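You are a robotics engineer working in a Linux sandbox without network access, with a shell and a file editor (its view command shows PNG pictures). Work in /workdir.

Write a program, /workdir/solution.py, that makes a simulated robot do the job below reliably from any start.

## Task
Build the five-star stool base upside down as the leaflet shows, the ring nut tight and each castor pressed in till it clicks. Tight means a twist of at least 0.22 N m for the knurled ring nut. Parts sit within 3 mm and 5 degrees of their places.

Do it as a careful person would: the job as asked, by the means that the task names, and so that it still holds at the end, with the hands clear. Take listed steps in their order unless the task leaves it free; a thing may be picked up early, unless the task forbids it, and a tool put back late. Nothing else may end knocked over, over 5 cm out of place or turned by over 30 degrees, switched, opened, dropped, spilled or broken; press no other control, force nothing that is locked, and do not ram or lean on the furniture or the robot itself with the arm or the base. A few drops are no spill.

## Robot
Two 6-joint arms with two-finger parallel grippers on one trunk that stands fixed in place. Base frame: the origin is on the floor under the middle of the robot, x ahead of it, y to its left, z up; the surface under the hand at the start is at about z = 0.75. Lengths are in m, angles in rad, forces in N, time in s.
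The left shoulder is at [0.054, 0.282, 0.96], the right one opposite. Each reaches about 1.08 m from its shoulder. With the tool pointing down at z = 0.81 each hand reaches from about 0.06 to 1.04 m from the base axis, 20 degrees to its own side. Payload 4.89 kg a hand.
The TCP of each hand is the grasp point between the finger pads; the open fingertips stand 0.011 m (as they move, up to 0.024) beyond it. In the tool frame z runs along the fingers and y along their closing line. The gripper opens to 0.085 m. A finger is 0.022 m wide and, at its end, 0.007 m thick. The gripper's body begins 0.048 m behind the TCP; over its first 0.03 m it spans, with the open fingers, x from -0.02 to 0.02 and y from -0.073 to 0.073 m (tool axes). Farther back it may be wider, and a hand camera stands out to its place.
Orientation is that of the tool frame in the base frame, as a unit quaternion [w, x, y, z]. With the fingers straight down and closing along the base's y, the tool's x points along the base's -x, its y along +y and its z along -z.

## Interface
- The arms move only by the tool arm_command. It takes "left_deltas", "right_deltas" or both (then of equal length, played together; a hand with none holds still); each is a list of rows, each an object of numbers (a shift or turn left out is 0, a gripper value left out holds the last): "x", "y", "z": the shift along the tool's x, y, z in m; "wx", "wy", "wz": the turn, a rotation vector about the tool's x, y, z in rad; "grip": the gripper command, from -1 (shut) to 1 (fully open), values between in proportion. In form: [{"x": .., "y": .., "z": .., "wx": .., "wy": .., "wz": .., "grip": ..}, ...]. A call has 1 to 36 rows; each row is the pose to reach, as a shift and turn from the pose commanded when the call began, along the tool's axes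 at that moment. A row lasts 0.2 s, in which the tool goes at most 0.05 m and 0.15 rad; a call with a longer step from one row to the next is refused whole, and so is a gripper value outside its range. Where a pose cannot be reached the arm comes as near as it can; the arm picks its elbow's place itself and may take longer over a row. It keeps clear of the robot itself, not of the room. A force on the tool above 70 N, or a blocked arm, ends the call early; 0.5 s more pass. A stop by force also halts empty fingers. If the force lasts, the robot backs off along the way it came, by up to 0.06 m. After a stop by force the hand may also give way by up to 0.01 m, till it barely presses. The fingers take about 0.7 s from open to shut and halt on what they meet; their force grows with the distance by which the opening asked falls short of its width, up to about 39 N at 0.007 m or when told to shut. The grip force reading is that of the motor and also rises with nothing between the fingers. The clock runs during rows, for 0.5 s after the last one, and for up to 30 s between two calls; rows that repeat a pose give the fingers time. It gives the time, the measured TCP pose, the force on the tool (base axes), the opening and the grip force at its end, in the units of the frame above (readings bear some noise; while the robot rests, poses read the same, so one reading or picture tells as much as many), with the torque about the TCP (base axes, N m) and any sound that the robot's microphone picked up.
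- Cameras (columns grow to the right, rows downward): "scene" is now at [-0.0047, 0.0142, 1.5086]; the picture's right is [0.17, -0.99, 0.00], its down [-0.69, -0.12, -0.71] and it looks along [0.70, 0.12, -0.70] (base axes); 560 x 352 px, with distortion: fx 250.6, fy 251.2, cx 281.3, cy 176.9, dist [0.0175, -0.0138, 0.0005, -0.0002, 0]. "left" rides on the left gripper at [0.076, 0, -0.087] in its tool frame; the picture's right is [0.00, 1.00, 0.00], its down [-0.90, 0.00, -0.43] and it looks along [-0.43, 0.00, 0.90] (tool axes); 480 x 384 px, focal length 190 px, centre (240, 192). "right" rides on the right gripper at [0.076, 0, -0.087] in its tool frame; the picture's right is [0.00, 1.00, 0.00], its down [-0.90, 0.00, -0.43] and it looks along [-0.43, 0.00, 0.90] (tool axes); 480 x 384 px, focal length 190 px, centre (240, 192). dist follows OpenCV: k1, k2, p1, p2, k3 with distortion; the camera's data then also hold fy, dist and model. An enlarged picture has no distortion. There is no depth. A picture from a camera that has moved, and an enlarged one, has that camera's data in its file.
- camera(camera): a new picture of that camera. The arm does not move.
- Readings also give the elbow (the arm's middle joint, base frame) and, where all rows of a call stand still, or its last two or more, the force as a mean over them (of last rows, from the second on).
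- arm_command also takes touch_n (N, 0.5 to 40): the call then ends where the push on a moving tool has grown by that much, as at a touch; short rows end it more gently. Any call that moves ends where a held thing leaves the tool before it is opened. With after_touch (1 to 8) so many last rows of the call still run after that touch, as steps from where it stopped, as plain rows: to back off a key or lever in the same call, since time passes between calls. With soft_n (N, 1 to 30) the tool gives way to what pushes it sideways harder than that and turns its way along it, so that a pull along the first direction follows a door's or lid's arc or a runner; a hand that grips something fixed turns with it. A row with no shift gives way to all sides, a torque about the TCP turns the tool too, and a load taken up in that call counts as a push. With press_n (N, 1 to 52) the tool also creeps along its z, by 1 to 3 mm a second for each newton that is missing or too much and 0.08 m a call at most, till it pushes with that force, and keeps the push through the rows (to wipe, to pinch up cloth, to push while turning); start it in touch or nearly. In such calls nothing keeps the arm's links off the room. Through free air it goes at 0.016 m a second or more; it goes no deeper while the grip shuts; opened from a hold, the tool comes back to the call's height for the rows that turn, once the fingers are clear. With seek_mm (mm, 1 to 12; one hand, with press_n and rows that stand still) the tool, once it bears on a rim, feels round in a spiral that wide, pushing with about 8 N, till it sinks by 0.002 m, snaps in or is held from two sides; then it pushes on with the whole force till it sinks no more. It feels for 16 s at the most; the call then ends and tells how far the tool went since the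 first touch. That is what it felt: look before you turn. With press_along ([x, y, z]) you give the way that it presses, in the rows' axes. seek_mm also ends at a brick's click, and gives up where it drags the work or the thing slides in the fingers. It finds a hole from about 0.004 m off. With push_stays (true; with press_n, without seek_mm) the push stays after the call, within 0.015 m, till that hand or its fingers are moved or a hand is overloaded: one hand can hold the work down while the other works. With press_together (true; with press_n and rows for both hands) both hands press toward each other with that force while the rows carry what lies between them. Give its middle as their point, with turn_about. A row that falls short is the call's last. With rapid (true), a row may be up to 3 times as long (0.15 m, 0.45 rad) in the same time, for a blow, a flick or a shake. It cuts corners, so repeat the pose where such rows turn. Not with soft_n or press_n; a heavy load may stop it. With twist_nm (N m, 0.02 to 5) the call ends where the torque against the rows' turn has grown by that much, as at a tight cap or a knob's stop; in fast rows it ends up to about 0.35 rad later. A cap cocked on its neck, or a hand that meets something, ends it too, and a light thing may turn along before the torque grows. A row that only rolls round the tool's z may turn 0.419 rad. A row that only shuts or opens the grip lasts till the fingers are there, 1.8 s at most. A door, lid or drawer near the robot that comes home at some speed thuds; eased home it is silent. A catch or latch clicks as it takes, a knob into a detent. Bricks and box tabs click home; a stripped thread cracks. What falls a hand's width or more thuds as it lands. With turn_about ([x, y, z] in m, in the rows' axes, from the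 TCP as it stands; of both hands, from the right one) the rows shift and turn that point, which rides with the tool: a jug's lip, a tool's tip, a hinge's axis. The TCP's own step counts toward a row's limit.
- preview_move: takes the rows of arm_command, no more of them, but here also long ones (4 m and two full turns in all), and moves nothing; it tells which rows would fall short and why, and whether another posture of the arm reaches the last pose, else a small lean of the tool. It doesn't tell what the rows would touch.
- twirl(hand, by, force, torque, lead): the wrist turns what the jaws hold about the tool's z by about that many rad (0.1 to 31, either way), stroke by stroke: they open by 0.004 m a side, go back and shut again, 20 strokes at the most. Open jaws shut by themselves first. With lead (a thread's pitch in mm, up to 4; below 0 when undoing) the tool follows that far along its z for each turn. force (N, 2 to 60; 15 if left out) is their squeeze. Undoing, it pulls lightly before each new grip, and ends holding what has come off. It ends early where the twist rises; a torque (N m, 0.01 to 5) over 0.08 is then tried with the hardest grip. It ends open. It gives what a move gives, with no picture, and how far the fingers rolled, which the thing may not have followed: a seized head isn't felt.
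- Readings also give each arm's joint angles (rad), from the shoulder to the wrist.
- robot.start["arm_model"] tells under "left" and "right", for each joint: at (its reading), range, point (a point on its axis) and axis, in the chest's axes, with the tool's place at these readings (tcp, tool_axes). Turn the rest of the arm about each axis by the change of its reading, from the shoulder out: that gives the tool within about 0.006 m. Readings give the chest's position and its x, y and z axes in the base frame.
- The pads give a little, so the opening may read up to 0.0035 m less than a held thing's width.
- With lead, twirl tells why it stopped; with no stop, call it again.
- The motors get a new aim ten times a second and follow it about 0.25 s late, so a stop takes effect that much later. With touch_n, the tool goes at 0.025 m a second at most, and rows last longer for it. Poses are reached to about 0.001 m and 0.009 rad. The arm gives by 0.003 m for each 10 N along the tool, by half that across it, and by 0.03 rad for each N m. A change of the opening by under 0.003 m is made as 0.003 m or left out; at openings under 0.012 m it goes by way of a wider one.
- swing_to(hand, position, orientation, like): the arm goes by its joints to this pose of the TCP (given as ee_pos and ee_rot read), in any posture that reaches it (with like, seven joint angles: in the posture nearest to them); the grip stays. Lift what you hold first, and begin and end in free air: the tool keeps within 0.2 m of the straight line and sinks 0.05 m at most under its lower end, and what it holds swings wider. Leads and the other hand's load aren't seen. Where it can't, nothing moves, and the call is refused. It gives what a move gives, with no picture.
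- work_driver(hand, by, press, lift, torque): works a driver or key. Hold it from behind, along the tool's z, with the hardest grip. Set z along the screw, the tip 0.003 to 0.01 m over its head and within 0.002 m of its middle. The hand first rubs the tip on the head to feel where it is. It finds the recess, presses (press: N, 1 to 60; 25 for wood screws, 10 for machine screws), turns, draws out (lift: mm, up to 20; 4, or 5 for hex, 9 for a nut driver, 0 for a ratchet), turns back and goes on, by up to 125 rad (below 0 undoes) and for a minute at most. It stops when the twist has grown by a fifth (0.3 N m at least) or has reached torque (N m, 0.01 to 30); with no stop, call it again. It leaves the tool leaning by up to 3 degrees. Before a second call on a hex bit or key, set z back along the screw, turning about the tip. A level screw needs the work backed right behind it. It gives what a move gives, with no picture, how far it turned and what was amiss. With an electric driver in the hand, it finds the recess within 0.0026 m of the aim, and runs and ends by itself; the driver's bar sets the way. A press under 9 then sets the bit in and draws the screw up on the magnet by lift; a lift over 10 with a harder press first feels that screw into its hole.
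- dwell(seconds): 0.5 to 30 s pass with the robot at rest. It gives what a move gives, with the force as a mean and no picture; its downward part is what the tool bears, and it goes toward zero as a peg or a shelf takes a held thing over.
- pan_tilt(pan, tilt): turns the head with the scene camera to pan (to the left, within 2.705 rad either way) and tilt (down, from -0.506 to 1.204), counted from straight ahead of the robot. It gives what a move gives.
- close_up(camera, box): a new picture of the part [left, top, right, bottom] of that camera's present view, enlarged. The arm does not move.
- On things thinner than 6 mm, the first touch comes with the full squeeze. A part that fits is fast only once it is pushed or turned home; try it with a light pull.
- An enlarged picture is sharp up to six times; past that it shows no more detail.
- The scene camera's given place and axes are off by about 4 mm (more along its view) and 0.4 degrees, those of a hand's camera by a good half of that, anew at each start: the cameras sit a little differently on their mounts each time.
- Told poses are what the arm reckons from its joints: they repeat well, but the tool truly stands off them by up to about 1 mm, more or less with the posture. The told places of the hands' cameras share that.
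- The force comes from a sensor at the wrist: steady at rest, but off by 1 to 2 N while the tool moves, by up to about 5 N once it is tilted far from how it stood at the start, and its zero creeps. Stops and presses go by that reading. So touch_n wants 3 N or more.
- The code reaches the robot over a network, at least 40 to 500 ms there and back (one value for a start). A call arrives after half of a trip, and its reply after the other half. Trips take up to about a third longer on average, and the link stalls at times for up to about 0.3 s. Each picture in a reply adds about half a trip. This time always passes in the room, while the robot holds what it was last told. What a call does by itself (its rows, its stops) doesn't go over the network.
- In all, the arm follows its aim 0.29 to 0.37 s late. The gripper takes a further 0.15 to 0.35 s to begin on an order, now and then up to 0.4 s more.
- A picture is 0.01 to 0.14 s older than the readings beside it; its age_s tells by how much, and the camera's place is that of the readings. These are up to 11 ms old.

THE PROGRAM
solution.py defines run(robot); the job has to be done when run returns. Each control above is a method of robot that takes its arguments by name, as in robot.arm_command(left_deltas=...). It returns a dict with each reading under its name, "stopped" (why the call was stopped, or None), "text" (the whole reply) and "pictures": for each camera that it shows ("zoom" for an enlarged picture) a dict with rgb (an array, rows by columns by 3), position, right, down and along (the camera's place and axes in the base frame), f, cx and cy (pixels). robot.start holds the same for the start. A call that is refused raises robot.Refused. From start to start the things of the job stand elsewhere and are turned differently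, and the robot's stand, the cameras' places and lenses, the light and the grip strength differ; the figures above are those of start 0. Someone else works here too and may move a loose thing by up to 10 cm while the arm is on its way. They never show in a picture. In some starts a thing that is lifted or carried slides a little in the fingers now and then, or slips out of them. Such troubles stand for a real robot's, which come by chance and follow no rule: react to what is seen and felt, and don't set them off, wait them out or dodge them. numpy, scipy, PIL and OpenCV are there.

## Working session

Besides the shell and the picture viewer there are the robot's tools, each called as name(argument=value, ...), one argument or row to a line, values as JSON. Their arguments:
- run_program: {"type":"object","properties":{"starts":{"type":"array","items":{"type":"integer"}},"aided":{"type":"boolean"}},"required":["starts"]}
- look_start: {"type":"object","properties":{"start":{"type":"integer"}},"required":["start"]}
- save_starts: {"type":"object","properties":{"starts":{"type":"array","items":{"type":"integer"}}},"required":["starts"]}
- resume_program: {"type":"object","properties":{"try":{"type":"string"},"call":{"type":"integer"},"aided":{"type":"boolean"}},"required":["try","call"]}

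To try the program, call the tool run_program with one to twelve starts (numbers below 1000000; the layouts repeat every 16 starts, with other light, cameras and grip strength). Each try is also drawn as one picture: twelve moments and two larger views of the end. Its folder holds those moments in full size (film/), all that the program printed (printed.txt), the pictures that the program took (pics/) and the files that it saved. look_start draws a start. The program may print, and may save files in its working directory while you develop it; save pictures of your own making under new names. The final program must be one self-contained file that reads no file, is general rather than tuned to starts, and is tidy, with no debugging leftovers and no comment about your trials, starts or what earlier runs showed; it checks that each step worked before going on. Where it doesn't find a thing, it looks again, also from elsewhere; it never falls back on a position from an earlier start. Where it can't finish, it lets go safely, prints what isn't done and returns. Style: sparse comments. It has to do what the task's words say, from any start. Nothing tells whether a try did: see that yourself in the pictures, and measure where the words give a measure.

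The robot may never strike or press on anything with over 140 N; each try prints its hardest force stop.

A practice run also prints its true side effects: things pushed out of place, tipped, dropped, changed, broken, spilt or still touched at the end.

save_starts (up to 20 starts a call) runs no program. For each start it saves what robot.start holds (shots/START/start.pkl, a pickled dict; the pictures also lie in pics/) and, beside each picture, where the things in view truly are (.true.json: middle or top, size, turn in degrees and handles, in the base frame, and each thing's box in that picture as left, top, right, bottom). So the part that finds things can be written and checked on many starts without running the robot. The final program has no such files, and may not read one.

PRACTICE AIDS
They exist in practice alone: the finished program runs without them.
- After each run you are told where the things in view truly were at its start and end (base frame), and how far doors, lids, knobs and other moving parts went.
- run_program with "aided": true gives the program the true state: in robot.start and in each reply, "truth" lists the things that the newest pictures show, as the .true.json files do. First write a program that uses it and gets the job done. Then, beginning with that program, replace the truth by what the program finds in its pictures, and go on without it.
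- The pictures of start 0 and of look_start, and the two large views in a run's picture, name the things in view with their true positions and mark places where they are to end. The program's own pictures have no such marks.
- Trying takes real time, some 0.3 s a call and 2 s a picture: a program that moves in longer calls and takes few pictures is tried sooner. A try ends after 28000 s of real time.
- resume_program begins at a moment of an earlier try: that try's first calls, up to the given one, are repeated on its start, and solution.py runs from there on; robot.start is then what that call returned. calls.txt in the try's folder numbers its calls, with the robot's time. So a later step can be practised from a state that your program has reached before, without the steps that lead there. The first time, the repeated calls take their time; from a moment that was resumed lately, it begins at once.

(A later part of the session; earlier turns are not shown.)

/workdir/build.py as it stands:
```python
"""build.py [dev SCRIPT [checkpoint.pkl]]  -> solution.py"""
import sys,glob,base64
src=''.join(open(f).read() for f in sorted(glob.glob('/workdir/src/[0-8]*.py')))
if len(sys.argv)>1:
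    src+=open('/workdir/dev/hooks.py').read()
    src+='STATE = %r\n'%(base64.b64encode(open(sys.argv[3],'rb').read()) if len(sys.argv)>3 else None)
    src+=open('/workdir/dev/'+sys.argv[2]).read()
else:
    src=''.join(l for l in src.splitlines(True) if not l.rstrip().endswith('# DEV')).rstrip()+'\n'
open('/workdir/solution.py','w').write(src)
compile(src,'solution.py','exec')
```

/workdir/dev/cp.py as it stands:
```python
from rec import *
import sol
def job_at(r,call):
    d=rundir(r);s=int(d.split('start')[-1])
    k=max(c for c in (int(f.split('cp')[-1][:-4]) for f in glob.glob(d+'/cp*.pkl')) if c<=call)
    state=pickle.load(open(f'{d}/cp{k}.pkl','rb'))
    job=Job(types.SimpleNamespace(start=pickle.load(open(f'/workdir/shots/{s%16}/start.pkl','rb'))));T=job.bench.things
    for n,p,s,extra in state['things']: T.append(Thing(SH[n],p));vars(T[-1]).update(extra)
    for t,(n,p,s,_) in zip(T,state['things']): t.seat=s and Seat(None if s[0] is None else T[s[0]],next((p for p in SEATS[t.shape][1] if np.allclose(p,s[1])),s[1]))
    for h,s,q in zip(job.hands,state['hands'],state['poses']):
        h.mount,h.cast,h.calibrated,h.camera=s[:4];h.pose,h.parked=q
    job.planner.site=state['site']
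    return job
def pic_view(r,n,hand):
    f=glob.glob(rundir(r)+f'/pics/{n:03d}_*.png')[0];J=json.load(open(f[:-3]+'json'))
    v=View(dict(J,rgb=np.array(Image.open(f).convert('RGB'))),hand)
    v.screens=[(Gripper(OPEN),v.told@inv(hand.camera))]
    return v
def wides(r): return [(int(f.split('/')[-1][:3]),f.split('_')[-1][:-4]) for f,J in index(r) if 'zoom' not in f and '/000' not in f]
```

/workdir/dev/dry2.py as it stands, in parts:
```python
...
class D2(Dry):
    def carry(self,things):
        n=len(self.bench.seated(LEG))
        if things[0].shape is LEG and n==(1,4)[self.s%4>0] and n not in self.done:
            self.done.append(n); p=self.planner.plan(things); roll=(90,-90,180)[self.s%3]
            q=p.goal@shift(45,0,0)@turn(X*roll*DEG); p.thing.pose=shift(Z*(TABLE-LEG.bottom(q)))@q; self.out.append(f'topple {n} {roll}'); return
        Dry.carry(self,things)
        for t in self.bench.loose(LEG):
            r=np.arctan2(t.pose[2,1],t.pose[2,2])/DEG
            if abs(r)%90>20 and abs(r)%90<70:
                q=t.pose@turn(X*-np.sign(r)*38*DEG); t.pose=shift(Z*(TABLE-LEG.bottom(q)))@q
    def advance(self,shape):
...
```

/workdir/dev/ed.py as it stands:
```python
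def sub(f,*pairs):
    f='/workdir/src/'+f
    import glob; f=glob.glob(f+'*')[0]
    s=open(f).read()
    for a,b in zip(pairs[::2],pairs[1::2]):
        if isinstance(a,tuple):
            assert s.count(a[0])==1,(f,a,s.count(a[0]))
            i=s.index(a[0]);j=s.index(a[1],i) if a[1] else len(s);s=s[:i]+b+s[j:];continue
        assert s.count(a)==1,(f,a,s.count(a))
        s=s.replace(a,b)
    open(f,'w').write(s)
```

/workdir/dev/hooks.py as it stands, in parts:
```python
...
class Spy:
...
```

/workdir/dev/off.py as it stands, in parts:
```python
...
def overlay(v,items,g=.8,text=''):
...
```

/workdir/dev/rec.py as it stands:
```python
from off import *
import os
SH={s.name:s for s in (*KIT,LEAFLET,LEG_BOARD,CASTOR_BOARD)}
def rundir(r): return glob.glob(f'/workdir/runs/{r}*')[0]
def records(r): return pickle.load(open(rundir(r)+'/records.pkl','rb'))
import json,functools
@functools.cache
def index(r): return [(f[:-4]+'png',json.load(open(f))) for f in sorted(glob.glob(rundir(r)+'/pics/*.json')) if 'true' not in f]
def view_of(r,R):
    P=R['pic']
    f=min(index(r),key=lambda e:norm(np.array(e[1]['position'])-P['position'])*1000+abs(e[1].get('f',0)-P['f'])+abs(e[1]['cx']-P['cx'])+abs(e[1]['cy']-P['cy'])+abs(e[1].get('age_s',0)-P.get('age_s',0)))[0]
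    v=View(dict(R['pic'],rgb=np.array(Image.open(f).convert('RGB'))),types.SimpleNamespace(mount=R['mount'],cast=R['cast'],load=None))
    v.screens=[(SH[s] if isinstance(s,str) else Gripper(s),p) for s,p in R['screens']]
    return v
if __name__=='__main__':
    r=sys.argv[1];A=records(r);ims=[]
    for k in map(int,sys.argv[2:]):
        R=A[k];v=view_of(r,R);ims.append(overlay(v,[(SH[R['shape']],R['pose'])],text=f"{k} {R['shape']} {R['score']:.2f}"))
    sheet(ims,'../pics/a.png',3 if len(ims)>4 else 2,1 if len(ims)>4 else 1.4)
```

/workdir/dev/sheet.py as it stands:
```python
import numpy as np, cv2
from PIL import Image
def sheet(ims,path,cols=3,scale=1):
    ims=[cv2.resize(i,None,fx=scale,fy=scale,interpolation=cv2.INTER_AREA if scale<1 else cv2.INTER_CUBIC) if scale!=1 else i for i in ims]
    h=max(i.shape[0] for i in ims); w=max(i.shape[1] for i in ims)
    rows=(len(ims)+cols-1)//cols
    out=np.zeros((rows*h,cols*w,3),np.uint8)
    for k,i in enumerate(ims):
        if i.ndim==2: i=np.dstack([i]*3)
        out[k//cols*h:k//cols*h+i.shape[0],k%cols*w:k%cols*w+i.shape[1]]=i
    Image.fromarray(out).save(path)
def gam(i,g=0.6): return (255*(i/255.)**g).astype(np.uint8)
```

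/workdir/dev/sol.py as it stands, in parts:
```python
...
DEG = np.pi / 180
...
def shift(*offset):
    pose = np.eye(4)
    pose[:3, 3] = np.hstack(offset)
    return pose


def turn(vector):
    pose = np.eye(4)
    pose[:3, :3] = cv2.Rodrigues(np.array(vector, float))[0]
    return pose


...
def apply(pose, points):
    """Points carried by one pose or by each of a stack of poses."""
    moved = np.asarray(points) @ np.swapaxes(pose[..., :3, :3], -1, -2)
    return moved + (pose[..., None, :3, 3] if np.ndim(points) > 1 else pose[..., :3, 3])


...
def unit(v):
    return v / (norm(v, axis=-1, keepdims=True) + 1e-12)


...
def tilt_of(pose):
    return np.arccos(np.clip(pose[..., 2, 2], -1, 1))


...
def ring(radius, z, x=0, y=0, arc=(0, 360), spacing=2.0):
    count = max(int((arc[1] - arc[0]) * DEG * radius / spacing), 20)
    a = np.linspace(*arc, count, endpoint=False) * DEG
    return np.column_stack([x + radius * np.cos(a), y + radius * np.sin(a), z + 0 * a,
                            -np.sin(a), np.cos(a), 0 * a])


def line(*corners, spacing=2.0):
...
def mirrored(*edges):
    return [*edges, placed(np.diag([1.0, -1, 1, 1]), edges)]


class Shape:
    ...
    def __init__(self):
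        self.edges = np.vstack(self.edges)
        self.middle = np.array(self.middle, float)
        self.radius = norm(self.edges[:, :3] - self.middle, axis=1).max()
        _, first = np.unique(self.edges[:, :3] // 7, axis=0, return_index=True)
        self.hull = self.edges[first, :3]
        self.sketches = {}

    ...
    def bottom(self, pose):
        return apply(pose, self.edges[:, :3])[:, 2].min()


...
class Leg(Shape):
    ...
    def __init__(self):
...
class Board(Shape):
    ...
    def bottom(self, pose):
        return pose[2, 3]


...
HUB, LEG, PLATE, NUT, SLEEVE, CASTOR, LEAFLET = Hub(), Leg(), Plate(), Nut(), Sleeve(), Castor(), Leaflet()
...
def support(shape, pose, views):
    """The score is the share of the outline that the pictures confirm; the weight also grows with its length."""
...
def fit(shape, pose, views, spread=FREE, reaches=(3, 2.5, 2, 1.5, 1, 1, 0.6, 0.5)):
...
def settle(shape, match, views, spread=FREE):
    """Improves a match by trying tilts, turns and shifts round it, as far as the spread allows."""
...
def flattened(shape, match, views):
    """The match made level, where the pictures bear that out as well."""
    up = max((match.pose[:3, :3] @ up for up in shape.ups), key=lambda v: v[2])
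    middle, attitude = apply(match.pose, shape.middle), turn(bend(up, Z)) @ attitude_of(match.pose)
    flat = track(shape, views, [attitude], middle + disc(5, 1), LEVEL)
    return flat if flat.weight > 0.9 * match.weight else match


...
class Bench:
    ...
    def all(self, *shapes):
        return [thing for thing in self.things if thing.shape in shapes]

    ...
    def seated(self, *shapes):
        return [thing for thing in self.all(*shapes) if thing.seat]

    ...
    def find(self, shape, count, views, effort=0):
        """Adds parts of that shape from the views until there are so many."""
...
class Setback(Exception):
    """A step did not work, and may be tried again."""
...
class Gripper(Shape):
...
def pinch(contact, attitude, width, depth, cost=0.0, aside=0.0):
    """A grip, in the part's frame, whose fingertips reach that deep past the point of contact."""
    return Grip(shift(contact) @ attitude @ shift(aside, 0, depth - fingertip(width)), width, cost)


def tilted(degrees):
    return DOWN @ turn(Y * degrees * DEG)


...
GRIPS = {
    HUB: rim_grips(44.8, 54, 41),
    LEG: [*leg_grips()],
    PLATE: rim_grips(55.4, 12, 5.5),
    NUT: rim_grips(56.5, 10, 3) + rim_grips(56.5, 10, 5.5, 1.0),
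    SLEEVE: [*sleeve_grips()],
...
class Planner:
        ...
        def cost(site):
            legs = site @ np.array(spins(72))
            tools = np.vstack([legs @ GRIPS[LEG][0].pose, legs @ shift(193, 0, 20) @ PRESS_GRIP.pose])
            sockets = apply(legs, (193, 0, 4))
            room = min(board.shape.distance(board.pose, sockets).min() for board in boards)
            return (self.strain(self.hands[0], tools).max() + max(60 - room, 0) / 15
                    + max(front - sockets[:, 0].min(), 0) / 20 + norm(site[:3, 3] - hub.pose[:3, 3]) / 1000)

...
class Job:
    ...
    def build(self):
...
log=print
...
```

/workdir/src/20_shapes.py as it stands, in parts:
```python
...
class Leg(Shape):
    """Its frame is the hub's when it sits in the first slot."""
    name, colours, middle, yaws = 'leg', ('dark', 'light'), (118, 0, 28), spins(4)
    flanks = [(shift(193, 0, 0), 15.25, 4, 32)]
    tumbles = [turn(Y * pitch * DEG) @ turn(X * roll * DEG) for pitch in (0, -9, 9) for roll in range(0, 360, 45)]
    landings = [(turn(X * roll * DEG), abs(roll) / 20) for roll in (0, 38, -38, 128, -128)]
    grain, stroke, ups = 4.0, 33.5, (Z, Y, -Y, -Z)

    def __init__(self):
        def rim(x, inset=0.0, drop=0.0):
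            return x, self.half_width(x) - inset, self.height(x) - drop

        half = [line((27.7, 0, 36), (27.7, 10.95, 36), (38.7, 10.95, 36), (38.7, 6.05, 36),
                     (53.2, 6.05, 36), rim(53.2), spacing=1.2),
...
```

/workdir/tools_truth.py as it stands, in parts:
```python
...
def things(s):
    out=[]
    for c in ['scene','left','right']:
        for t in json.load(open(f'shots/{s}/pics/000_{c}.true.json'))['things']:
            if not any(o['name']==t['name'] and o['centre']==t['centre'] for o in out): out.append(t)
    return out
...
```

```bash
cd /workdir/dev && cat > top.py <<'EOF'
class Exp(Job):
    done = 0
    def carry(self, things):
        n = len(self.bench.seated(LEG))
        if things[0].shape is LEG and n >= 2 * self.done:
            self.done += 1
            keep = GRIPS[LEG], LEG.landings, self.planner.due
            GRIPS[LEG] = [pinch((105, 0, 30), tilted(0) @ turn(X * s * 4 * DEG), 28.3, 6) for s in (-1, 1)]
            LEG.landings = [(turn(X * (58, -58, 58)[self.done - 1] * DEG), 0)]
            self.planner.due = None
            try: Job.carry(self, things)
            finally: GRIPS[LEG], LEG.landings, self.planner.due = keep
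            log('TOPPLED')
            raise Setback('toppled')
        fallen = [t for t in things if t.shape is LEG and tilt_of(t.pose) > 1]
        Job.carry(self, fallen or things)
    def advance(self, shape):
        if shape is PLATE: raise KeyboardInterrupt
        Job.advance(self, shape)
def run(robot):
    try: Exp(Spy(robot)).build()
    except KeyboardInterrupt: log('END')
EOF
cd .. && python3 build.py dev top.py
```

```text
(no output)
```

run_program(
  starts=[20,9],
)

```text
start 20: the program ran to its end; ended at 890 s after 376 calls; force stops 0; side effects: none; picture: runs/027_start20/film.png
truly, at the start (base frame, m): slotted hub middle [0.722, 0.17, 0.783], turned 45.0 degrees; aluminium leg middle [0.631, 0.547, 0.777], turned -87.0 degrees; nylon sleeve middle [0.647, -0.109, 0.771], turned -91.0 degrees; aluminium leg middle [0.687, 0.55, 0.777], turned -87.0 degrees; nylon sleeve middle [0.736, -0.064, 0.771], turned -96.0 degrees; aluminium leg middle [0.743, 0.553, 0.777], turned -87.0 degrees; nylon sleeve middle [0.728, 0.01, 0.759], turned -175.0 degrees; aluminium leg middle [0.799, 0.557, 0.777], turned -87.0 degrees; aluminium leg middle [0.855, 0.56, 0.777], turned -87.0 degrees; nylon sleeve middle [0.841, -0.027, 0.771], turned 49.0 degrees; retaining plate middle [0.943, 0.611, 0.767], turned -87.0 degrees; push-in castor middle [0.595, -0.209, 0.783], turned -14.0 degrees; push-in castor middle [0.713, -0.13, 0.785], turned 36.0 degrees; push-in castor middle [0.795, -0.203, 0.783], turned -1.0 degrees; push-in castor middle [0.866, -0.117, 0.785], turned 175.0 degrees; push-in castor middle [0.962, -0.151, 0.776], turned -76.0 degrees
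truly, at the end (base frame, m): slotted hub middle [0.722, 0.219, 0.783], turned 18.0 degrees; aluminium leg middle [0.76, 0.101, 0.768], turned -72.0 degrees; nylon sleeve middle [0.647, -0.109, 0.771], turned -91.0 degrees; aluminium leg middle [0.906, 0.298, 0.766], turned 26.0 degrees; nylon sleeve middle [0.736, -0.064, 0.771], turned -96.0 degrees; aluminium leg middle [0.743, 0.553, 0.777], turned -87.0 degrees; nylon sleeve middle [0.728, 0.01, 0.759], turned -175.0 degrees; aluminium leg middle [0.626, 0.146, 0.768], turned -145.0 degrees; nylon sleeve middle [0.976, -0.074, 0.762], turned 18.0 degrees; aluminium leg middle [0.931, 0.345, 0.766], turned 19.0 degrees; nylon sleeve middle [0.841, -0.027, 0.771], turned 49.0 degrees; retaining plate middle [0.943, 0.611, 0.767], turned -87.0 degrees; push-in castor middle [0.595, -0.209, 0.783], turned -14.0 degrees; push-in castor middle [0.713, -0.13, 0.785], turned 36.0 degrees; push-in castor middle [0.795, -0.203, 0.783], turned -1.0 degrees; push-in castor middle [0.866, -0.117, 0.785], turned 175.0 degrees
Trying again: toppled.
Trying again: toppled.
Trying again: the fingers did not get round a leg.
Trying again: no way to take a leg.
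Trying again: no way to take a leg.
Trying again: no way to take a leg.
Trying again: no way to take a leg.
Trying again: no way to take a leg.
Trying again: no way to take a leg.

start 9: the program ran to its end; ended at 827 s after 370 calls; force stops 0; side effects: none; picture: runs/027_start9/film.png
truly, at the start (base frame, m): slotted hub middle [0.759, 0.28, 0.783], turned -71.0 degrees; aluminium leg middle [0.599, 0.576, 0.777], turned -91.0 degrees; nylon sleeve middle [0.568, -0.227, 0.762], turned 180.0 degrees; aluminium leg middle [0.655, 0.574, 0.777], turned -91.0 degrees; nylon sleeve middle [0.764, -0.092, 0.771], turned 123.0 degrees; aluminium leg middle [0.711, 0.573, 0.777], turned -91.0 degrees; nylon sleeve middle [0.707, -0.024, 0.771], turned -139.0 degrees; aluminium leg middle [0.767, 0.572, 0.777], turned -91.0 degrees; nylon sleeve middle [0.794, 0.103, 0.762], turned -21.0 degrees; aluminium leg middle [0.823, 0.57, 0.777], turned -91.0 degrees; nylon sleeve middle [0.821, -0.017, 0.771], turned 165.0 degrees; retaining plate middle [0.979, 0.609, 0.765], turned -75.0 degrees; push-in castor middle [0.636, -0.188, 0.783], turned 55.0 degrees; push-in castor middle [0.712, -0.127, 0.783], turned -57.0 degrees; push-in castor middle [0.809, -0.202, 0.783], turned -67.0 degrees; push-in castor middle [0.82, -0.113, 0.803], turned -90.0 degrees
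truly, at the end (base frame, m): slotted hub middle [0.746, 0.25, 0.783], turned -74.0 degrees; aluminium leg middle [0.815, 0.343, 0.768], turned 52.0 degrees; nylon sleeve middle [0.568, -0.227, 0.762], turned 180.0 degrees; aluminium leg middle [0.628, 0.216, 0.768], turned -164.0 degrees; nylon sleeve middle [0.764, -0.092, 0.771], turned 123.0 degrees; aluminium leg middle [0.675, 0.348, 0.768], turned 124.0 degrees; nylon sleeve middle [0.707, -0.024, 0.771], turned -139.0 degrees; aluminium leg middle [0.854, 0.208, 0.768], turned -20.0 degrees; nylon sleeve middle [0.794, 0.103, 0.762], turned -21.0 degrees; aluminium leg middle [0.738, 0.129, 0.768], turned -92.0 degrees; nylon sleeve middle [0.821, -0.017, 0.771], turned 165.0 degrees; retaining plate middle [0.979, 0.609, 0.765], turned -75.0 degrees; push-in castor middle [0.636, -0.188, 0.783], turned 55.0 degrees; push-in castor middle [0.712, -0.127, 0.783], turned -57.0 degrees; push-in castor middle [0.809, -0.202, 0.783], turned -67.0 degrees; push-in castor middle [0.82, -0.113, 0.803], turned -90.0 degrees
Trying again: toppled.
Trying again: no way to take a leg.
Trying again: toppled.
```

```bash
cd /workdir && for d in runs/027*; do echo "== $d"; grep "TOPPLED\|cand . leg\|carry leg\|  lay\|SETBACK\|leant\|blocked\|EXTRA\|  grip\|see.*leg.*tilt [1-9][0-9]" $d/log.txt | awk '/carry leg/{f=1} f' | cut -c1-150 | head -44; done
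```

```text
== runs/027_start20
[84 t154 c51] carry leg left cost 4.87 [854.5  559.   786.77] to spot [982.19 400.76 762.18] tilts 4.0 54.0
[87 t160 c51]   grip 28.4 28.3 [-0.5  0.2  1.4]
[90 t165 c51]   see#33 leg 0.82 moved [ 0.38 -0.89 -0.42] [-0.09  0.33  0.6 ] at [982.23 400.69 781.06] tilt 57.79
[90 t165 c51]   lay 0 [-0.07  0.36  0.73]
[96 t177 c52]   cand 0 leg [759. 105. 778.] 14 0.51
[97 t177 c60]   cand 1 leg [874. 340. 764.] 104 0.73
[98 t177 c60]   see#35 leg 0.57 moved [-2.27  2.42  2.62] [ 8.56 11.67 -0.1 ] at [975.88 405.3  767.04] tilt 90.0
[98 t177 c60]   cand 1 leg [898. 391. 777.] 137 0.55
[99 t177 c60]   see#36 leg 0.5 moved [-3.88 -3.54 -0.08] [ 8.    4.   -1.54] at [810.29 301.7  760.17] tilt 142.65
[99 t177 c60]   cand 1 leg [873. 349. 774.] 95 0.52
[100 t177 c61]   see#37 leg 0.69 moved [ 3.58 -5.23 -0.11] [-14.43   5.27   1.19] at [979.77 391.05 731.88] tilt 102.4
[100 t177 c61] TOPPLED
[100 t177 c61] SETBACK toppled
[115 t201 c65]   cand 0 leg [880. 329. 778.] 5 0.36
[116 t201 c65]   see#38 leg 0.32 moved [-5.14 -0.68 -0.47] [-19.7   -4.17  -2.33] at [961.89 396.6  729.35] tilt 24.38
[116 t201 c86]   cand 1 leg [868. 304. 774.] 88 0.54
[117 t201 c87]   see#39 leg 0.46 moved [-1.25  0.76  0.05] [5.71 4.73 1.04] at [761.26 249.31 753.79] tilt 95.32
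[117 t201 c87]   cand 1 leg [873. 347. 776.] 96 0.51
[118 t201 c87]   see#40 leg 0.42 moved [-0.49 -0.35  0.04] [2.65 1.53 0.12] at [808.3  245.83 794.45] tilt 92.6
[118 t201 c87]   cand 1 leg [888. 318. 776.] 74 0.5
[119 t201 c88]   see#41 leg 0.41 moved [ 1.66  2.04 -0.01] [-14.4    3.81  -2.86] at [784.49 266.92 804.37] tilt 67.22
[119 t201 c88]   cand 1 leg [872. 346. 774.] 92 0.46
[120 t201 c88]   see#42 leg 0.5 moved [ 0.28 -0.12 -0.36] [1.04 0.96 0.06] at [977.3  403.48 754.43] tilt 90.63
[124 t241 c88] carry leg left cost 0.6 [798.45 555.75 786.61] to seat [722.79 212.87 750.  ] tilts 0.0 0.0
[127 t246 c88]   grip 28.4 28.3 [-0.3 -0.7 -0.4]
[140 t265 c91] carry leg left cost 0.67 [630.89 545.87 786.56] to seat [721.43 213.78 748.99] tilts 0.0 0.0
[143 t271 c91]   grip 28.4 28.3 [-0.9 -0.2  0.2]
[159 t294 c94] carry leg left cost 5.07 [686.64 549.14 786.61] to spot [815.31 233.88 762.18] tilts 4.0 54.0
[162 t300 c94]   grip 28.4 28.3 [-0.4 -0.2  0.5]
[165 t308 c95]   see#58 leg 0.78 moved [ 0.42 -0.88 -1.55] [ 0.27  1.03 -0.68] at [816.24 232.94 786.06] tilt 57.87
[165 t308 c95]   lay 0 [-0.3   0.49 -0.65]
[171 t318 c97]   cand 0 leg [930. 277. 778.] 5 0.36
[172 t318 c97]   cand 0 leg [878. 344. 778.] 8 0.35
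[173 t318 c108]   cand 1 leg [946. 268. 765.] 89 0.85
[174 t318 c108]   see#61 leg 0.8 moved [-0.8   0.56  1.72] [-0.56  1.55 -0.5 ] at [841.94 204.81 766.84] tilt 90.0
[174 t318 c108] TOPPLED
[174 t318 c108] SETBACK toppled
[190 t345 c167]   cand 1 leg [535. 860. 774.] 92 0.81
[191 t345 c167]   see#65 leg 0.52 moved [-0.27  1.47  0.05] [ 3.81 -0.03 -0.53] at [495.75 751.56 742.12] tilt 91.91
[191 t345 c167]   cand 1 leg [537. -48. 775.] 90 0.61
[192 t345 c168]   see#66 leg 0.5 moved [ 0.27 15.64  0.29] [0.72 0.03 0.02] at [575.68  82.46 775.62] tilt 90.0
[192 t345 c168]   cand 1 leg [ 537. -163.  782.] 90 0.59
[193 t345 c169]   see#67 leg 0.5 moved [ 0.07  2.08 -0.06] [-5.61  0.12  0.14] at [575.17 -50.44 749.49] tilt 90.61
[193 t345 c169]   cand 1 leg [537. -82. 783.] 89 0.57
== runs/027_start9
[86 t159 c49] carry leg left cost 5.05 [598.94 576.6  786.27] to spot [1041.97  375.3   762.18] tilts 4.0 54.0
[89 t166 c49]   grip 28.9 28.3 [-0.3 -0.6  0.3]
[92 t171 c50]   see#35 leg 0.85 moved [ 0.42 -0.75 -0.55] [-0.12  0.88 -0.03] at [1042.32  374.56  781.71] tilt 57.76
[92 t171 c50]   lay 0 [-0.24  0.58  0.09]
[98 t182 c51]   cand 0 leg [942. 305. 778.] 7 0.41
[99 t182 c52]   see#36 leg 0.31 moved [-2.16  1.8   0.02] [ -8.9  -13.96  -0.29] at [1029.43  385.38  755.22] tilt 22.89
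[99 t182 c58]   cand 1 leg [937. 315. 765.] 101 0.69
[100 t182 c59]   see#37 leg 0.77 moved [2.37 1.18 0.28] [-13.18  10.92  -3.33] at [1044.56  369.77  737.21] tilt 103.07
[100 t182 c59] TOPPLED
[100 t182 c59] SETBACK toppled
[115 t206 c63]   cand 0 leg [939. 302. 778.] 16 0.35
[116 t206 c63]   see#38 leg 0.32 moved [0.99 1.67 0.95] [-8.38 -1.84 -2.85] at [1029.58  382.07  753.26] tilt 22.3
[117 t206 c87]   cand 1 leg [934. 317. 765.] 91 0.73
[118 t206 c88]   see#40 leg 0.82 moved [-1.59  0.08  3.74] [-0.4   1.58 -0.45] at [1036.07  380.05  768.71] tilt 90.0
[122 t249 c89]   see#41 leg 0.79 moved [ 1.16  0.06 -8.13] [-2.19  4.59  0.1 ] at [1036.69  380.09  749.9 ] tilt 88.34
[122 t249 c91] carry leg left cost 11.38 [933.57 317.17 760.59] to spot [790.93  44.58 758.85] tilts 5.08 52.0
[125 t257 c91]   grip 30.5 29.33 [ 0.1 -1.   0.1]
[128 t266 c91]   see#42 leg 0.77 moved [ 2.33 -2.75 -2.67] [-0.61 -1.85  2.15] at [796.18  36.13 772.73] tilt 36.3
[128 t266 c91]   lay 0 [-0.8  -2.    2.37]
[134 t278 c101]   cand 1 leg [901.  81. 763.] 94 0.83
[135 t278 c101]   see#43 leg 0.88 moved [ 0.41 -0.34 -1.62] [-0.53 -1.77  0.29] at [781.33  68.29 757.03] tilt 92.5
[137 t293 c103]   see#44 leg 0.8 moved [ 3.25  1.4  -0.81] [-3.31  1.97 -0.69] at [784.36  71.   761.05] tilt 90.0
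[137 t293 c105] carry leg left cost 8.27 [905.14  81.93 761.05] to spot [823.75 325.89 758.85] tilts 0.0 52.0
[140 t301 c105]   grip 31.6 31.15 [ 0.1 -0.4  0. ]
[143 t306 c106]   see#45 leg 0.71 moved [-5.33 -0.18 -0.27] [ 3.73 -1.2   2.1 ] at [818.8  322.81 776.29] tilt 41.67
[143 t306 c106]   lay 0.5 [ 3.68 -1.47  2.34]
[149 t316 c107]   cand 0 leg [942. 295. 778.] 4 0.36
[150 t316 c112]   cand 1 leg [943. 312. 774.] 90 0.76
[151 t316 c113]   see#47 leg 0.61 moved [11.27 -0.54 -0.04] [ 1.08 22.6   0.33] at [1050.94  269.96  714.7 ] tilt 91.56
[151 t316 c113]   cand 1 leg [965. 311. 774.] 90 0.72
[152 t316 c113]   see#48 leg 0.54 moved [ 0.69 -0.08 -0.41] [ 0.05  0.43 -0.04] at [1076.65  268.49  748.38] tilt 90.02
[152 t316 c113]   cand 1 leg [960. 312. 776.] 89 0.68
[153 t316 c114]   see#49 leg 0.62 moved [-6.61  0.42 -1.13] [-1.09 -7.89 -0.17] at [837.25 278.74 775.21] tilt 90.0
[153 t316 c114]   cand 1 leg [954. 312. 765.] 89 0.64
[154 t316 c114]   see#50 leg 0.65 moved [ 1.64 -0.11  2.36] [-0.94  2.51 -0.25] at [838.99 278.95 766.93] tilt 90.0
[154 t316 c114]   cand 1 leg [967. 320. 776.] 91 0.59
[155 t316 c115]   see#51 leg 0.61 moved [-1.04 -0.06 -0.06] [ 1.61 28.56  0.17] at [880.78 352.06 857.01] tilt 90.76
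[155 t316 c115]   cand 1 leg [1041.  269.  780.] 50 0.57
[156 t316 c116]   see#52 leg 0.69 moved [-0.54  0.13 -0.19] [20.68  7.66 17.09] at [974.2  367.08 806.45] tilt 54.96
[158 t334 c116] carry leg left cost 0.64 [822.9  570.66 786.19] to seat [742.91 248.95 750.  ] tilts 0.0 0.0
[161 t340 c116]   grip 28.4 28.3 [ 0.8 -0.4  0.4]
[174 t360 c118] carry leg left cost 0.76 [766.62 572.11 786.24] to seat [741.94 248.17 749.27] tilts 0.0 0.0
[177 t366 c118]   grip 28.4 28.3 [ 0.4 -1.   0. ]
[191 t389 c123]   cand 0 leg [655. 575. 788.] 0 0.86
```

```bash
cd /workdir/dev && export OMP_NUM_THREADS=1 OPENBLAS_NUM_THREADS=1; cat show.py | head -30; python3 show.py 027/9:40,41,42,44,45,50
```

```text
from cp import *
ims=[]
for a in sys.argv[1:]:
    r,ks=a.split(':')
    r=r.replace('/','_start')
    for k in map(int,ks.split(',')):
        R=records(r)[k];v=view_of(r,R);ims.append(overlay(v,[(SH[R['shape']],R['pose'])],text=f"{k} {R['shape']} {R['score']:.2f}"))
sheet(ims,'/workdir/pics/a.png',3,1)
```

View /workdir/pics/a.png

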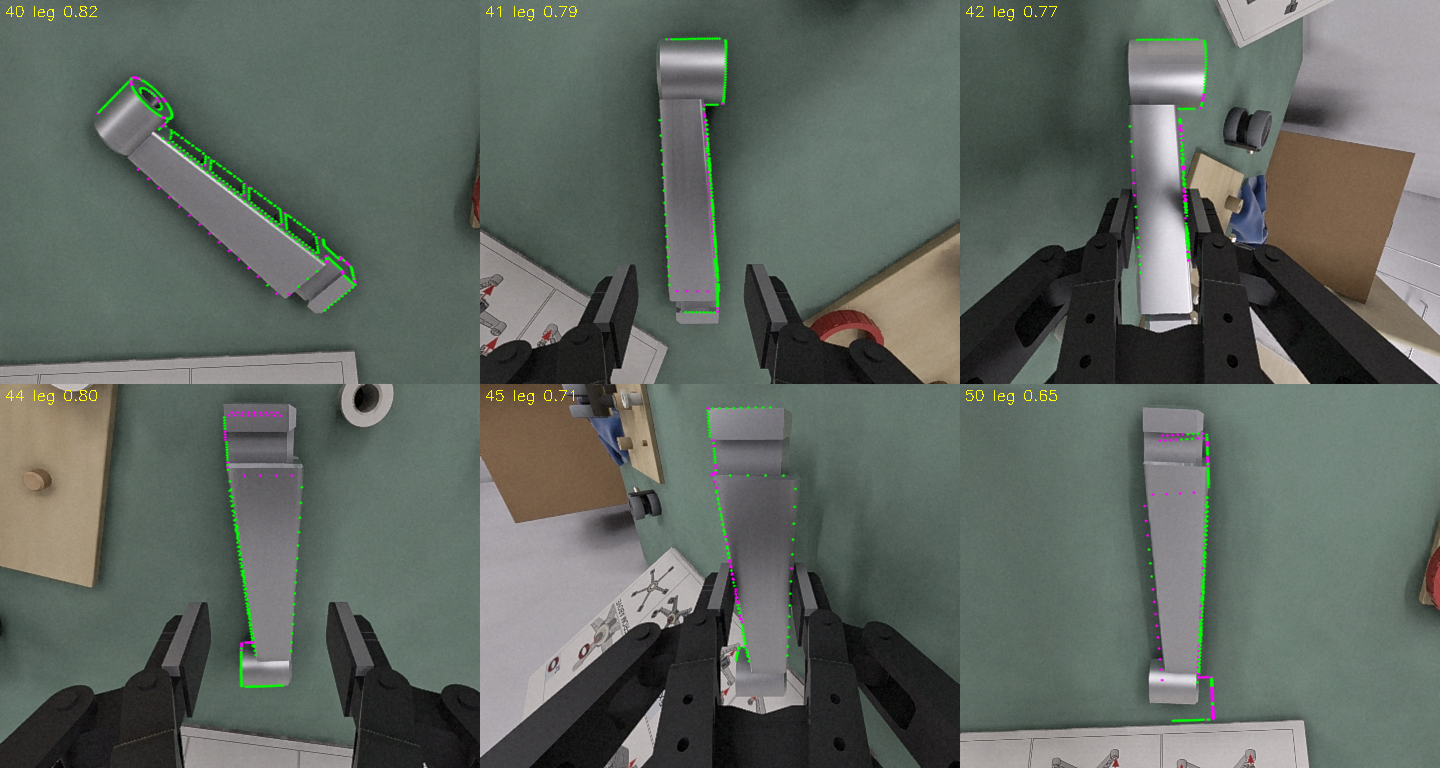

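```bash
cd /workdir/dev && cat > e1.py <<'EOF'
from ed import sub
sub('20', "        self.edges = mirrored(*half) + [ring(15.35, 33.8, 193, spacing=1.2), ring(8.0, 33.3, 193)]\n",
'''        self.edges = mirrored(*half) + [ring(15.35, 33.8, 193, spacing=1.2), ring(8.0, 33.3, 193)]
        self.low_edges = [ring(15.25, 0.5, 193, spacing=1.2)] + mirrored(
            line((27.7, 10.95, 36), (27.7, 10.95, 4), (38.7, 10.95, 4), (38.7, 10.95, 36), spacing=1.5),
            line((27.7, 10.95, 4), (27.7, 0, 4)), line((38.7, 10.95, 4), (38.7, 6.05, 4), (53.2, 6.05, 4)),
            line((53.2, 0, 0), (53.2, 14.6, 0), (53.2, 14.6, 33), spacing=1.5),
            line((53.2, 14.6, 0), (181, 9.3, 0), (181, 9.3, 22), spacing=4))
''',
"    blunt = flanks = twins = ()\n", "    blunt = flanks = low_edges = twins = ()\n",
"        edges = [self.edges]\n", "        edges = [self.edges] if unit(eye - self.middle)[2] > 0.55 else [self.edges, *self.low_edges]\n",
"(0, 38, -38, 128, -128)", "(0, 30, -30, 128, -128)",
('    """A rigid part: a distance', '    RAY = '), '''    """A rigid part: a distance function, sharp edges (point, tangent), low edges that are not looked for from
    above, and the blunt edges and round flanks that show in profile only. It lies on the flat in one of its
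    rests, against other things in one of its tumbles, and may be let go in one of its landings, each at a cost.
    Twins are turns after which it looks much the same, ups are the axes that may stand plumb. Its stroke is how
    far it goes into its seat; the fingers may leave it proud by so much."""
''')
sub('60', "(-90, half, height / 2, height), (90, -half, height / 2, height)", "(-84, half, height / 2, height), (84, -half, height / 2, height)",
"@ flip, width, 7, cost)", "@ flip, width, 6, cost)")
EOF
python3 e1.py; export OMP_NUM_THREADS=1 OPENBLAS_NUM_THREADS=1; cat cp.py | head -40; cat > t9.py <<'EOF'
from cp import *
ims=[]
for r,ks in ('027_start9',(37,40,41,44,45,50,47)),('027_start20',(35,61)):
    for k in ks:
        R=records(r)[k];v=view_of(r,R)
        m=flattened(LEG,settle(LEG,fit(LEG,R['before'],[v]),[v]),[v])
        print(k,round(m.score,2),tilt_of(m.pose)/DEG,LEG.bottom(m.pose))
        ims.append(overlay(v,[(LEG,m.pose)],text=f"{k} {m.score:.2f}"))
sheet(ims,'/workdir/pics/a.png',3,1)
EOF
python3 t9.py; sed -i 's/np.sign(r)\*38\*DEG/np.sign(r)*(abs(r)%90)*DEG/' dry2.py;  python3 dry2.py | uniq | grep -A3 "lacking [1-5]"
```

```text
from rec import *
import sol
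def job_at(r,call):
    d=rundir(r);s=int(d.split('start')[-1])
    k=max(c for c in (int(f.split('cp')[-1][:-4]) for f in glob.glob(d+'/cp*.pkl')) if c<=call)
    state=pickle.load(open(f'{d}/cp{k}.pkl','rb'))
    job=Job(types.SimpleNamespace(start=pickle.load(open(f'/workdir/shots/{s%16}/start.pkl','rb'))));T=job.bench.things
    for n,p,s,extra in state['things']: T.append(Thing(SH[n],p));vars(T[-1]).update(extra)
    for t,(n,p,s,_) in zip(T,state['things']): t.seat=s and Seat(None if s[0] is None else T[s[0]],next((p for p in SEATS[t.shape][1] if np.allclose(p,s[1])),s[1]))
    for h,s,q in zip(job.hands,state['hands'],state['poses']):
        h.mount,h.cast,h.calibrated,h.camera=s[:4];h.pose,h.parked=q
    job.planner.site=state['site']
    return job
def pic_view(r,n,hand):
    f=glob.glob(rundir(r)+f'/pics/{n:03d}_*.png')[0];J=json.load(open(f[:-3]+'json'))
    v=View(dict(J,rgb=np.array(Image.open(f).convert('RGB'))),hand)
    v.screens=[(Gripper(OPEN),v.told@inv(hand.camera))]
    return v
def wides(r): return [(int(f.split('/')[-1][:3]),f.split('_')[-1][:-4]) for f,J in index(r) if 'zoom' not in f and '/000' not in f]
37 0.71 104.58123872089855 725.961782459739
40 0.72 90.00003254778007 753.7038482918307
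41 0.88 88.95850027489266 750.5408599210812
44 0.77 85.13769015053268 745.1121551150005
45 0.64 27.96083448882238 770.6077030404999
50 0.53 89.99987563652533 732.1184760835678
47 0.51 91.96675823912707 701.1095009011605
35 0.6 90.00007242029707 744.5504066639699
61 0.76 90.00009744998032 751.5227027648679
19 lacking 1
   topple 4 -90
   leg[578. 302.]/90 l c10.0 6>44 SPOT[847.  -5.]/128 3s
   leg[882. 112.]/90 l c10.1 6>44 SPOT[819. 250.]/128 2s
--
21 lacking 1
   topple 4 90
   leg[595. 237.]/90 l c10.9 6>44 SPOT[1030.  287.]/128 2s
   !!no way leg [926. 223. 765.]/90
--
24 lacking 1
   topple 1 90
   leg[751. 119.]/90 l c9.9 6>44 SPOT[847. 515.]/128 3s
   leg[882. 399.]/90 l c10.3 6>44 SPOT[907. 495.]/128 3s
--
26 lacking 1
   topple 4 180
   !!no way leg [595. 317. 758.]/180
27 lacking 0
```

View /workdir/pics/a.png

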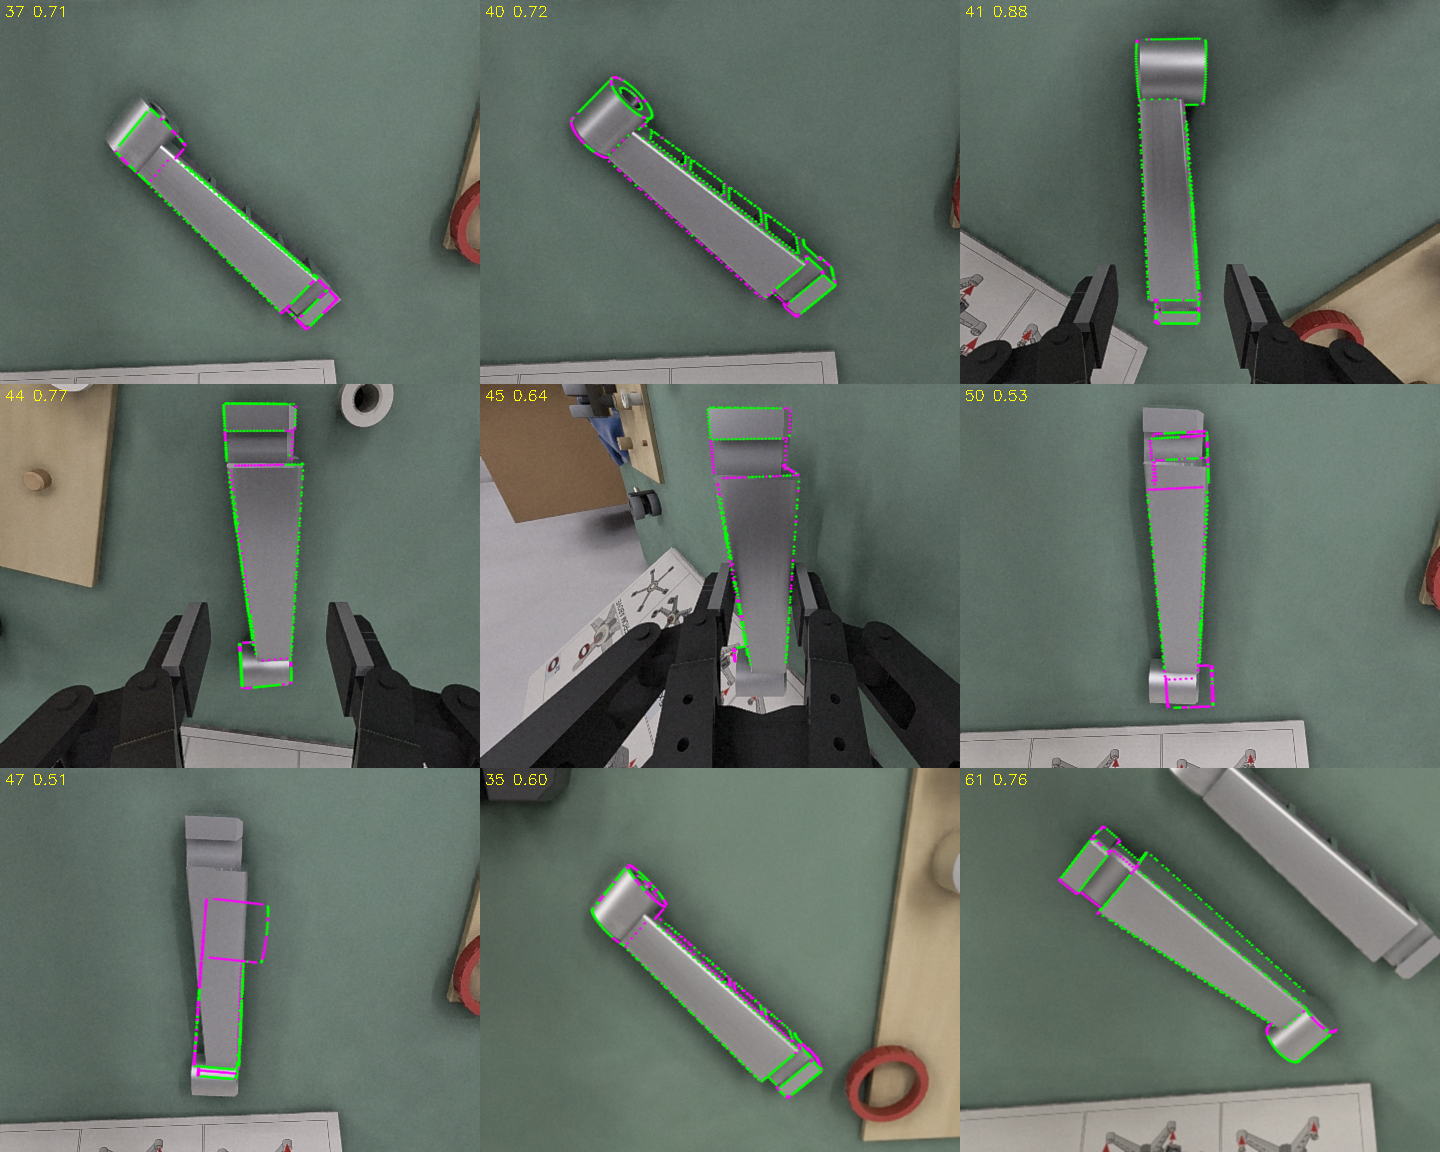

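```bash
cd /workdir/dev && cat > e1.py <<'EOF'
from ed import sub
sub('20', ("        self.low_edges = [", "        super().__init__()\n\n    @staticmethod\n    def half_width"),
'''        self.low_edges = [ring(15.25, 1.2, 193, spacing=1.5)] + mirrored(
            line((27.7, 10.95, 36), (27.7, 10.95, 6), (38.7, 10.95, 6), (38.7, 10.95, 36), spacing=1.5),
            line((53.2, 0, 0), (53.2, 14.6, 1), (53.2, 14.6, 33), spacing=1.5),
            line((53.2, 14.6, 1), (181, 9.3, 1), spacing=3))
''')
EOF
python3 e1.py; export OMP_NUM_THREADS=1 OPENBLAS_NUM_THREADS=1; cat rec.py | head -30; cat > t9.py <<'EOF'
from cp import *
ims=[]
for r,ks in ('027_start9',(37,40,43,50)),('027_start20',(35,39,61)):
    for k in ks:
        R=records(r)[k];job=job_at(r,R['call']);v=view_of(r,R);v.screens=v.screens[:1]
        v.hand.look=lambda p:v; v.hand.load=None
        b=job.bench; n=len(b.all(LEG))+1; t=time.time()
        sol.log=lambda *a:print('    ',*a)
        ok=any(b.find(LEG,n,[v],e) for e in range(2))
        if ok:
            m=support(LEG,b.things[-1].pose,[v])
            print(k,round(m.score,2),tilt_of(m.pose)/DEG,LEG.bottom(m.pose),time.time()-t)
            ims.append(overlay(v,[(LEG,m.pose)],text=f"{k} {m.score:.2f}"))
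        else: print(k,'none')
sheet(ims,'/workdir/pics/a.png',3,1)
EOF
python3 t9.py
```

```text
from off import *
import os
SH={s.name:s for s in (*KIT,LEAFLET,LEG_BOARD,CASTOR_BOARD)}
def rundir(r): return glob.glob(f'/workdir/runs/{r}*')[0]
def records(r): return pickle.load(open(rundir(r)+'/records.pkl','rb'))
import json,functools
@functools.cache
def index(r): return [(f[:-4]+'png',json.load(open(f))) for f in sorted(glob.glob(rundir(r)+'/pics/*.json')) if 'true' not in f]
def view_of(r,R):
    P=R['pic']
    f=min(index(r),key=lambda e:norm(np.array(e[1]['position'])-P['position'])*1000+abs(e[1].get('f',0)-P['f'])+abs(e[1]['cx']-P['cx'])+abs(e[1]['cy']-P['cy'])+abs(e[1].get('age_s',0)-P.get('age_s',0)))[0]
    v=View(dict(R['pic'],rgb=np.array(Image.open(f).convert('RGB'))),types.SimpleNamespace(mount=R['mount'],cast=R['cast'],load=None))
    v.screens=[(SH[s] if isinstance(s,str) else Gripper(s),p) for s,p in R['screens']]
    return v
if __name__=='__main__':
    r=sys.argv[1];A=records(r);ims=[]
    for k in map(int,sys.argv[2:]):
        R=A[k];v=view_of(r,R);ims.append(overlay(v,[(SH[R['shape']],R['pose'])],text=f"{k} {R['shape']} {R['score']:.2f}"))
    sheet(ims,'../pics/a.png',3 if len(ims)>4 else 2,1 if len(ims)>4 else 1.4)
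       cand 1 leg [934. 317. 767.] 90 0.66
37 0.67 89.99998816690211 751.8299210340189 12.846762418746948
       cand 1 leg [933. 317. 768.] 90 0.83
40 0.82 90.00004855307894 753.7610729069297 9.707381010055542
43 none
       cand 1 leg [943. 286. 760.] 91 0.78
50 0.8 92.09610997878283 740.2382347502564 9.483535051345825
       cand 1 leg [876. 344. 774.] 106 0.51
       cand 1 leg [897. 333. 775.] 89 0.49
       cand 1 leg [875. 340. 764.] 103 0.46
       cand 1 leg [882. 319. 774.] 96 0.46
       cand 1 leg [900. 331. 767.] 85 0.44
       cand 1 leg [908. 384. 784.] 100 0.37
35 none
       cand 1 leg [875. 343. 774.] 107 0.57
       cand 1 leg [873. 339. 764.] 103 0.52
       cand 1 leg [897. 331. 774.] 84 0.46
       cand 1 leg [881. 318. 774.] 95 0.44
       cand 1 leg [885. 318. 776.] 75 0.4
39 none
       cand 1 leg [945. 269. 767.] 88 0.8
61 0.85 89.99996182031266 751.7274801920735 10.886128902435303
```

```bash
cd /workdir/dev && cat > e1.py <<'EOF'
from ed import sub
sub('20', "        self.low_edges = [ring(15.25, 1.2, 193, spacing=1.5)] + mirrored(\n", "        self.profile = [ring(15.3, z, 193, spacing=1.5) for z in (1.2, 33.8)] + mirrored(\n            *half[:2],\n",
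"    blunt = flanks = low_edges = twins = ()\n", "    blunt = flanks = profile = twins = ()\n",
"        edges = [self.edges] if unit(eye - self.middle)[2] > 0.55 else [self.edges, *self.low_edges]\n",
"        edges = [*self.profile] if self.profile and unit(eye - self.middle)[2] < 0.45 else [self.edges]\n",
('    """A rigid part: a distance', '    RAY = '), '''    """A rigid part: a distance function, sharp edges (point, tangent) or, seen from low down, a profile, and the
    blunt edges and round flanks that show in outline only. It lies on the flat in one of its rests, against
    other things in one of its tumbles, and may be let go in one of its landings, each at a cost. Twins are turns
    after which it looks much the same, ups are the axes that may stand plumb. Its stroke is how far it goes into
    its seat; the fingers may leave it proud by so much."""
''', "    tumbles = [turn(Y * pitch * DEG) @ turn(X * roll * DEG) for pitch in (0, -9, 9) for roll in range(0, 360, 45)]\n",
'''    tumbles = ([turn(X * roll * DEG) for roll in (0, -25, 25, -90, 90, 180)]
               + [turn(Y * pitch * DEG) for pitch in (-16, -8, 8, 16)])
''')
sub('40', "            if shape is SLEEVE and not thing.seat:\n", "            if shape is SLEEVE and not thing.seat:\n")
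EOF
python3 e1.py; export OMP_NUM_THREADS=1 OPENBLAS_NUM_THREADS=1; python3 t9.py; python3 - <<'EOF'
from cp import *
# elevation of the eye over legs in ordinary runs
E=[]
for d in sorted(glob.glob('/workdir/runs/022*')):
    for R in records(d.split('/')[-1]):
        if R['shape']=='leg': E.append(unit(apply(inv(R['pose']),np.array(R['pic']['position'])*1000)-LEG.middle)[2])
print(len(E),np.sort(E)[:20])
EOF
```

```text
       cand 1 leg [934. 317. 767.] 90 0.7
37 0.71 89.99997483277228 751.885588848653 6.753486633300781
       cand 1 leg [933. 317. 768.] 90 0.81
40 0.79 90.00003769284042 753.7300325081136 6.7138917446136475
43 none
       cand 1 leg [943. 286. 760.] 93 0.74
50 0.8 90.0000346627361 750.9315039687766 5.08570671081543
       cand 1 leg [874. 341. 764.] 100 0.56
35 0.66 90.00001491002011 751.84676544666 6.959673881530762
       cand 1 leg [873. 340. 764.] 100 0.55
39 0.68 90.00001702983998 752.1821621890282 5.8272178173065186
       cand 1 leg [945. 269. 767.] 90 0.85
61 0.85 89.9999509739909 751.775982263136 8.173584222793579
443 [-0.03  0.    0.04  0.04  0.04  0.09  0.47  0.47  0.5   0.5   0.5   0.5   0.51  0.52  0.52  0.55  0.59  0.64  0.65  0.65]
```

```bash
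cd /workdir/dev && sed -i 's/\[2\] < 0.45 else \[self.edges\]/[2] < 0.4 else [self.edges]/' ../src/20_shapes.py; export OMP_NUM_THREADS=1 OPENBLAS_NUM_THREADS=1; python3 - <<'EOF'
from off import *
p=turn(X*30*DEG); p=shift(Z*-LEG.bottom(p))@p
for g in GRIPS[LEG]:
    t=p@g.pose
    if 50<180-tilt_of(t)/DEG<58: print(g.cost,round(180-tilt_of(t)/DEG,1),[ (apply(t,Gripper(g.width+k).balls[:,:3])[:,2]-Gripper(g.width+k).balls[:,3]).min().round(1) for k in (0,8,14)])
EOF
```

```text
0.0 54.0 [np.float64(3.6), np.float64(0.8), np.float64(-1.1)]
0.0 54.0 [np.float64(3.6), np.float64(0.8), np.float64(-1.1)]
0.75 55.4 [np.float64(1.9), np.float64(-0.9), np.float64(-2.8)]
0.75 55.4 [np.float64(1.9), np.float64(-0.9), np.float64(-2.8)]
0.75 55.4 [np.float64(1.9), np.float64(-0.9), np.float64(-2.8)]
0.75 55.4 [np.float64(1.9), np.float64(-0.9), np.float64(-2.8)]
0.5666666666666667 54.0 [np.float64(4.0), np.float64(1.3), np.float64(-0.7)]
0.5666666666666667 54.0 [np.float64(4.0), np.float64(1.3), np.float64(-0.7)]
1.3166666666666667 55.4 [np.float64(2.3), np.float64(-0.5), np.float64(-2.4)]
1.3166666666666667 55.4 [np.float64(2.3), np.float64(-0.5), np.float64(-2.4)]
1.3166666666666667 55.4 [np.float64(2.3), np.float64(-0.5), np.float64(-2.4)]
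1.3166666666666667 55.4 [np.float64(2.3), np.float64(-0.5), np.float64(-2.4)]
0.6666666666666666 54.0 [np.float64(3.1), np.float64(0.3), np.float64(-1.7)]
0.6666666666666666 54.0 [np.float64(3.1), np.float64(0.3), np.float64(-1.7)]
1.4166666666666665 55.4 [np.float64(1.4), np.float64(-1.4), np.float64(-3.4)]
1.4166666666666665 55.4 [np.float64(1.4), np.float64(-1.4), np.float64(-3.4)]
1.4166666666666665 55.4 [np.float64(1.4), np.float64(-1.4), np.float64(-3.4)]
1.4166666666666665 55.4 [np.float64(1.4), np.float64(-1.4), np.float64(-3.4)]
```

```bash
cd /workdir/dev && sed -i 's/(0, 30, -30, 128, -128)/(0, 31, -31, 128, -128)/' ../src/20_shapes.py; sed -i 's/@ flip, width, 6, cost)/@ flip, width, 5.5, cost)/' ../src/60_plan.py; sed -i 's/abs(roll) \/ 20) for roll/abs(roll) \/ 12) for roll/' ../src/20_shapes.py; export OMP_NUM_THREADS=1 OPENBLAS_NUM_THREADS=1; python3 dry2.py | uniq | grep -A3 "lacking [1-5]"; cd ..; python3 build.py dev top.py
```

```text
26 lacking 1
   topple 4 180
   !!no way leg [595. 317. 758.]/180
27 lacking 0
```

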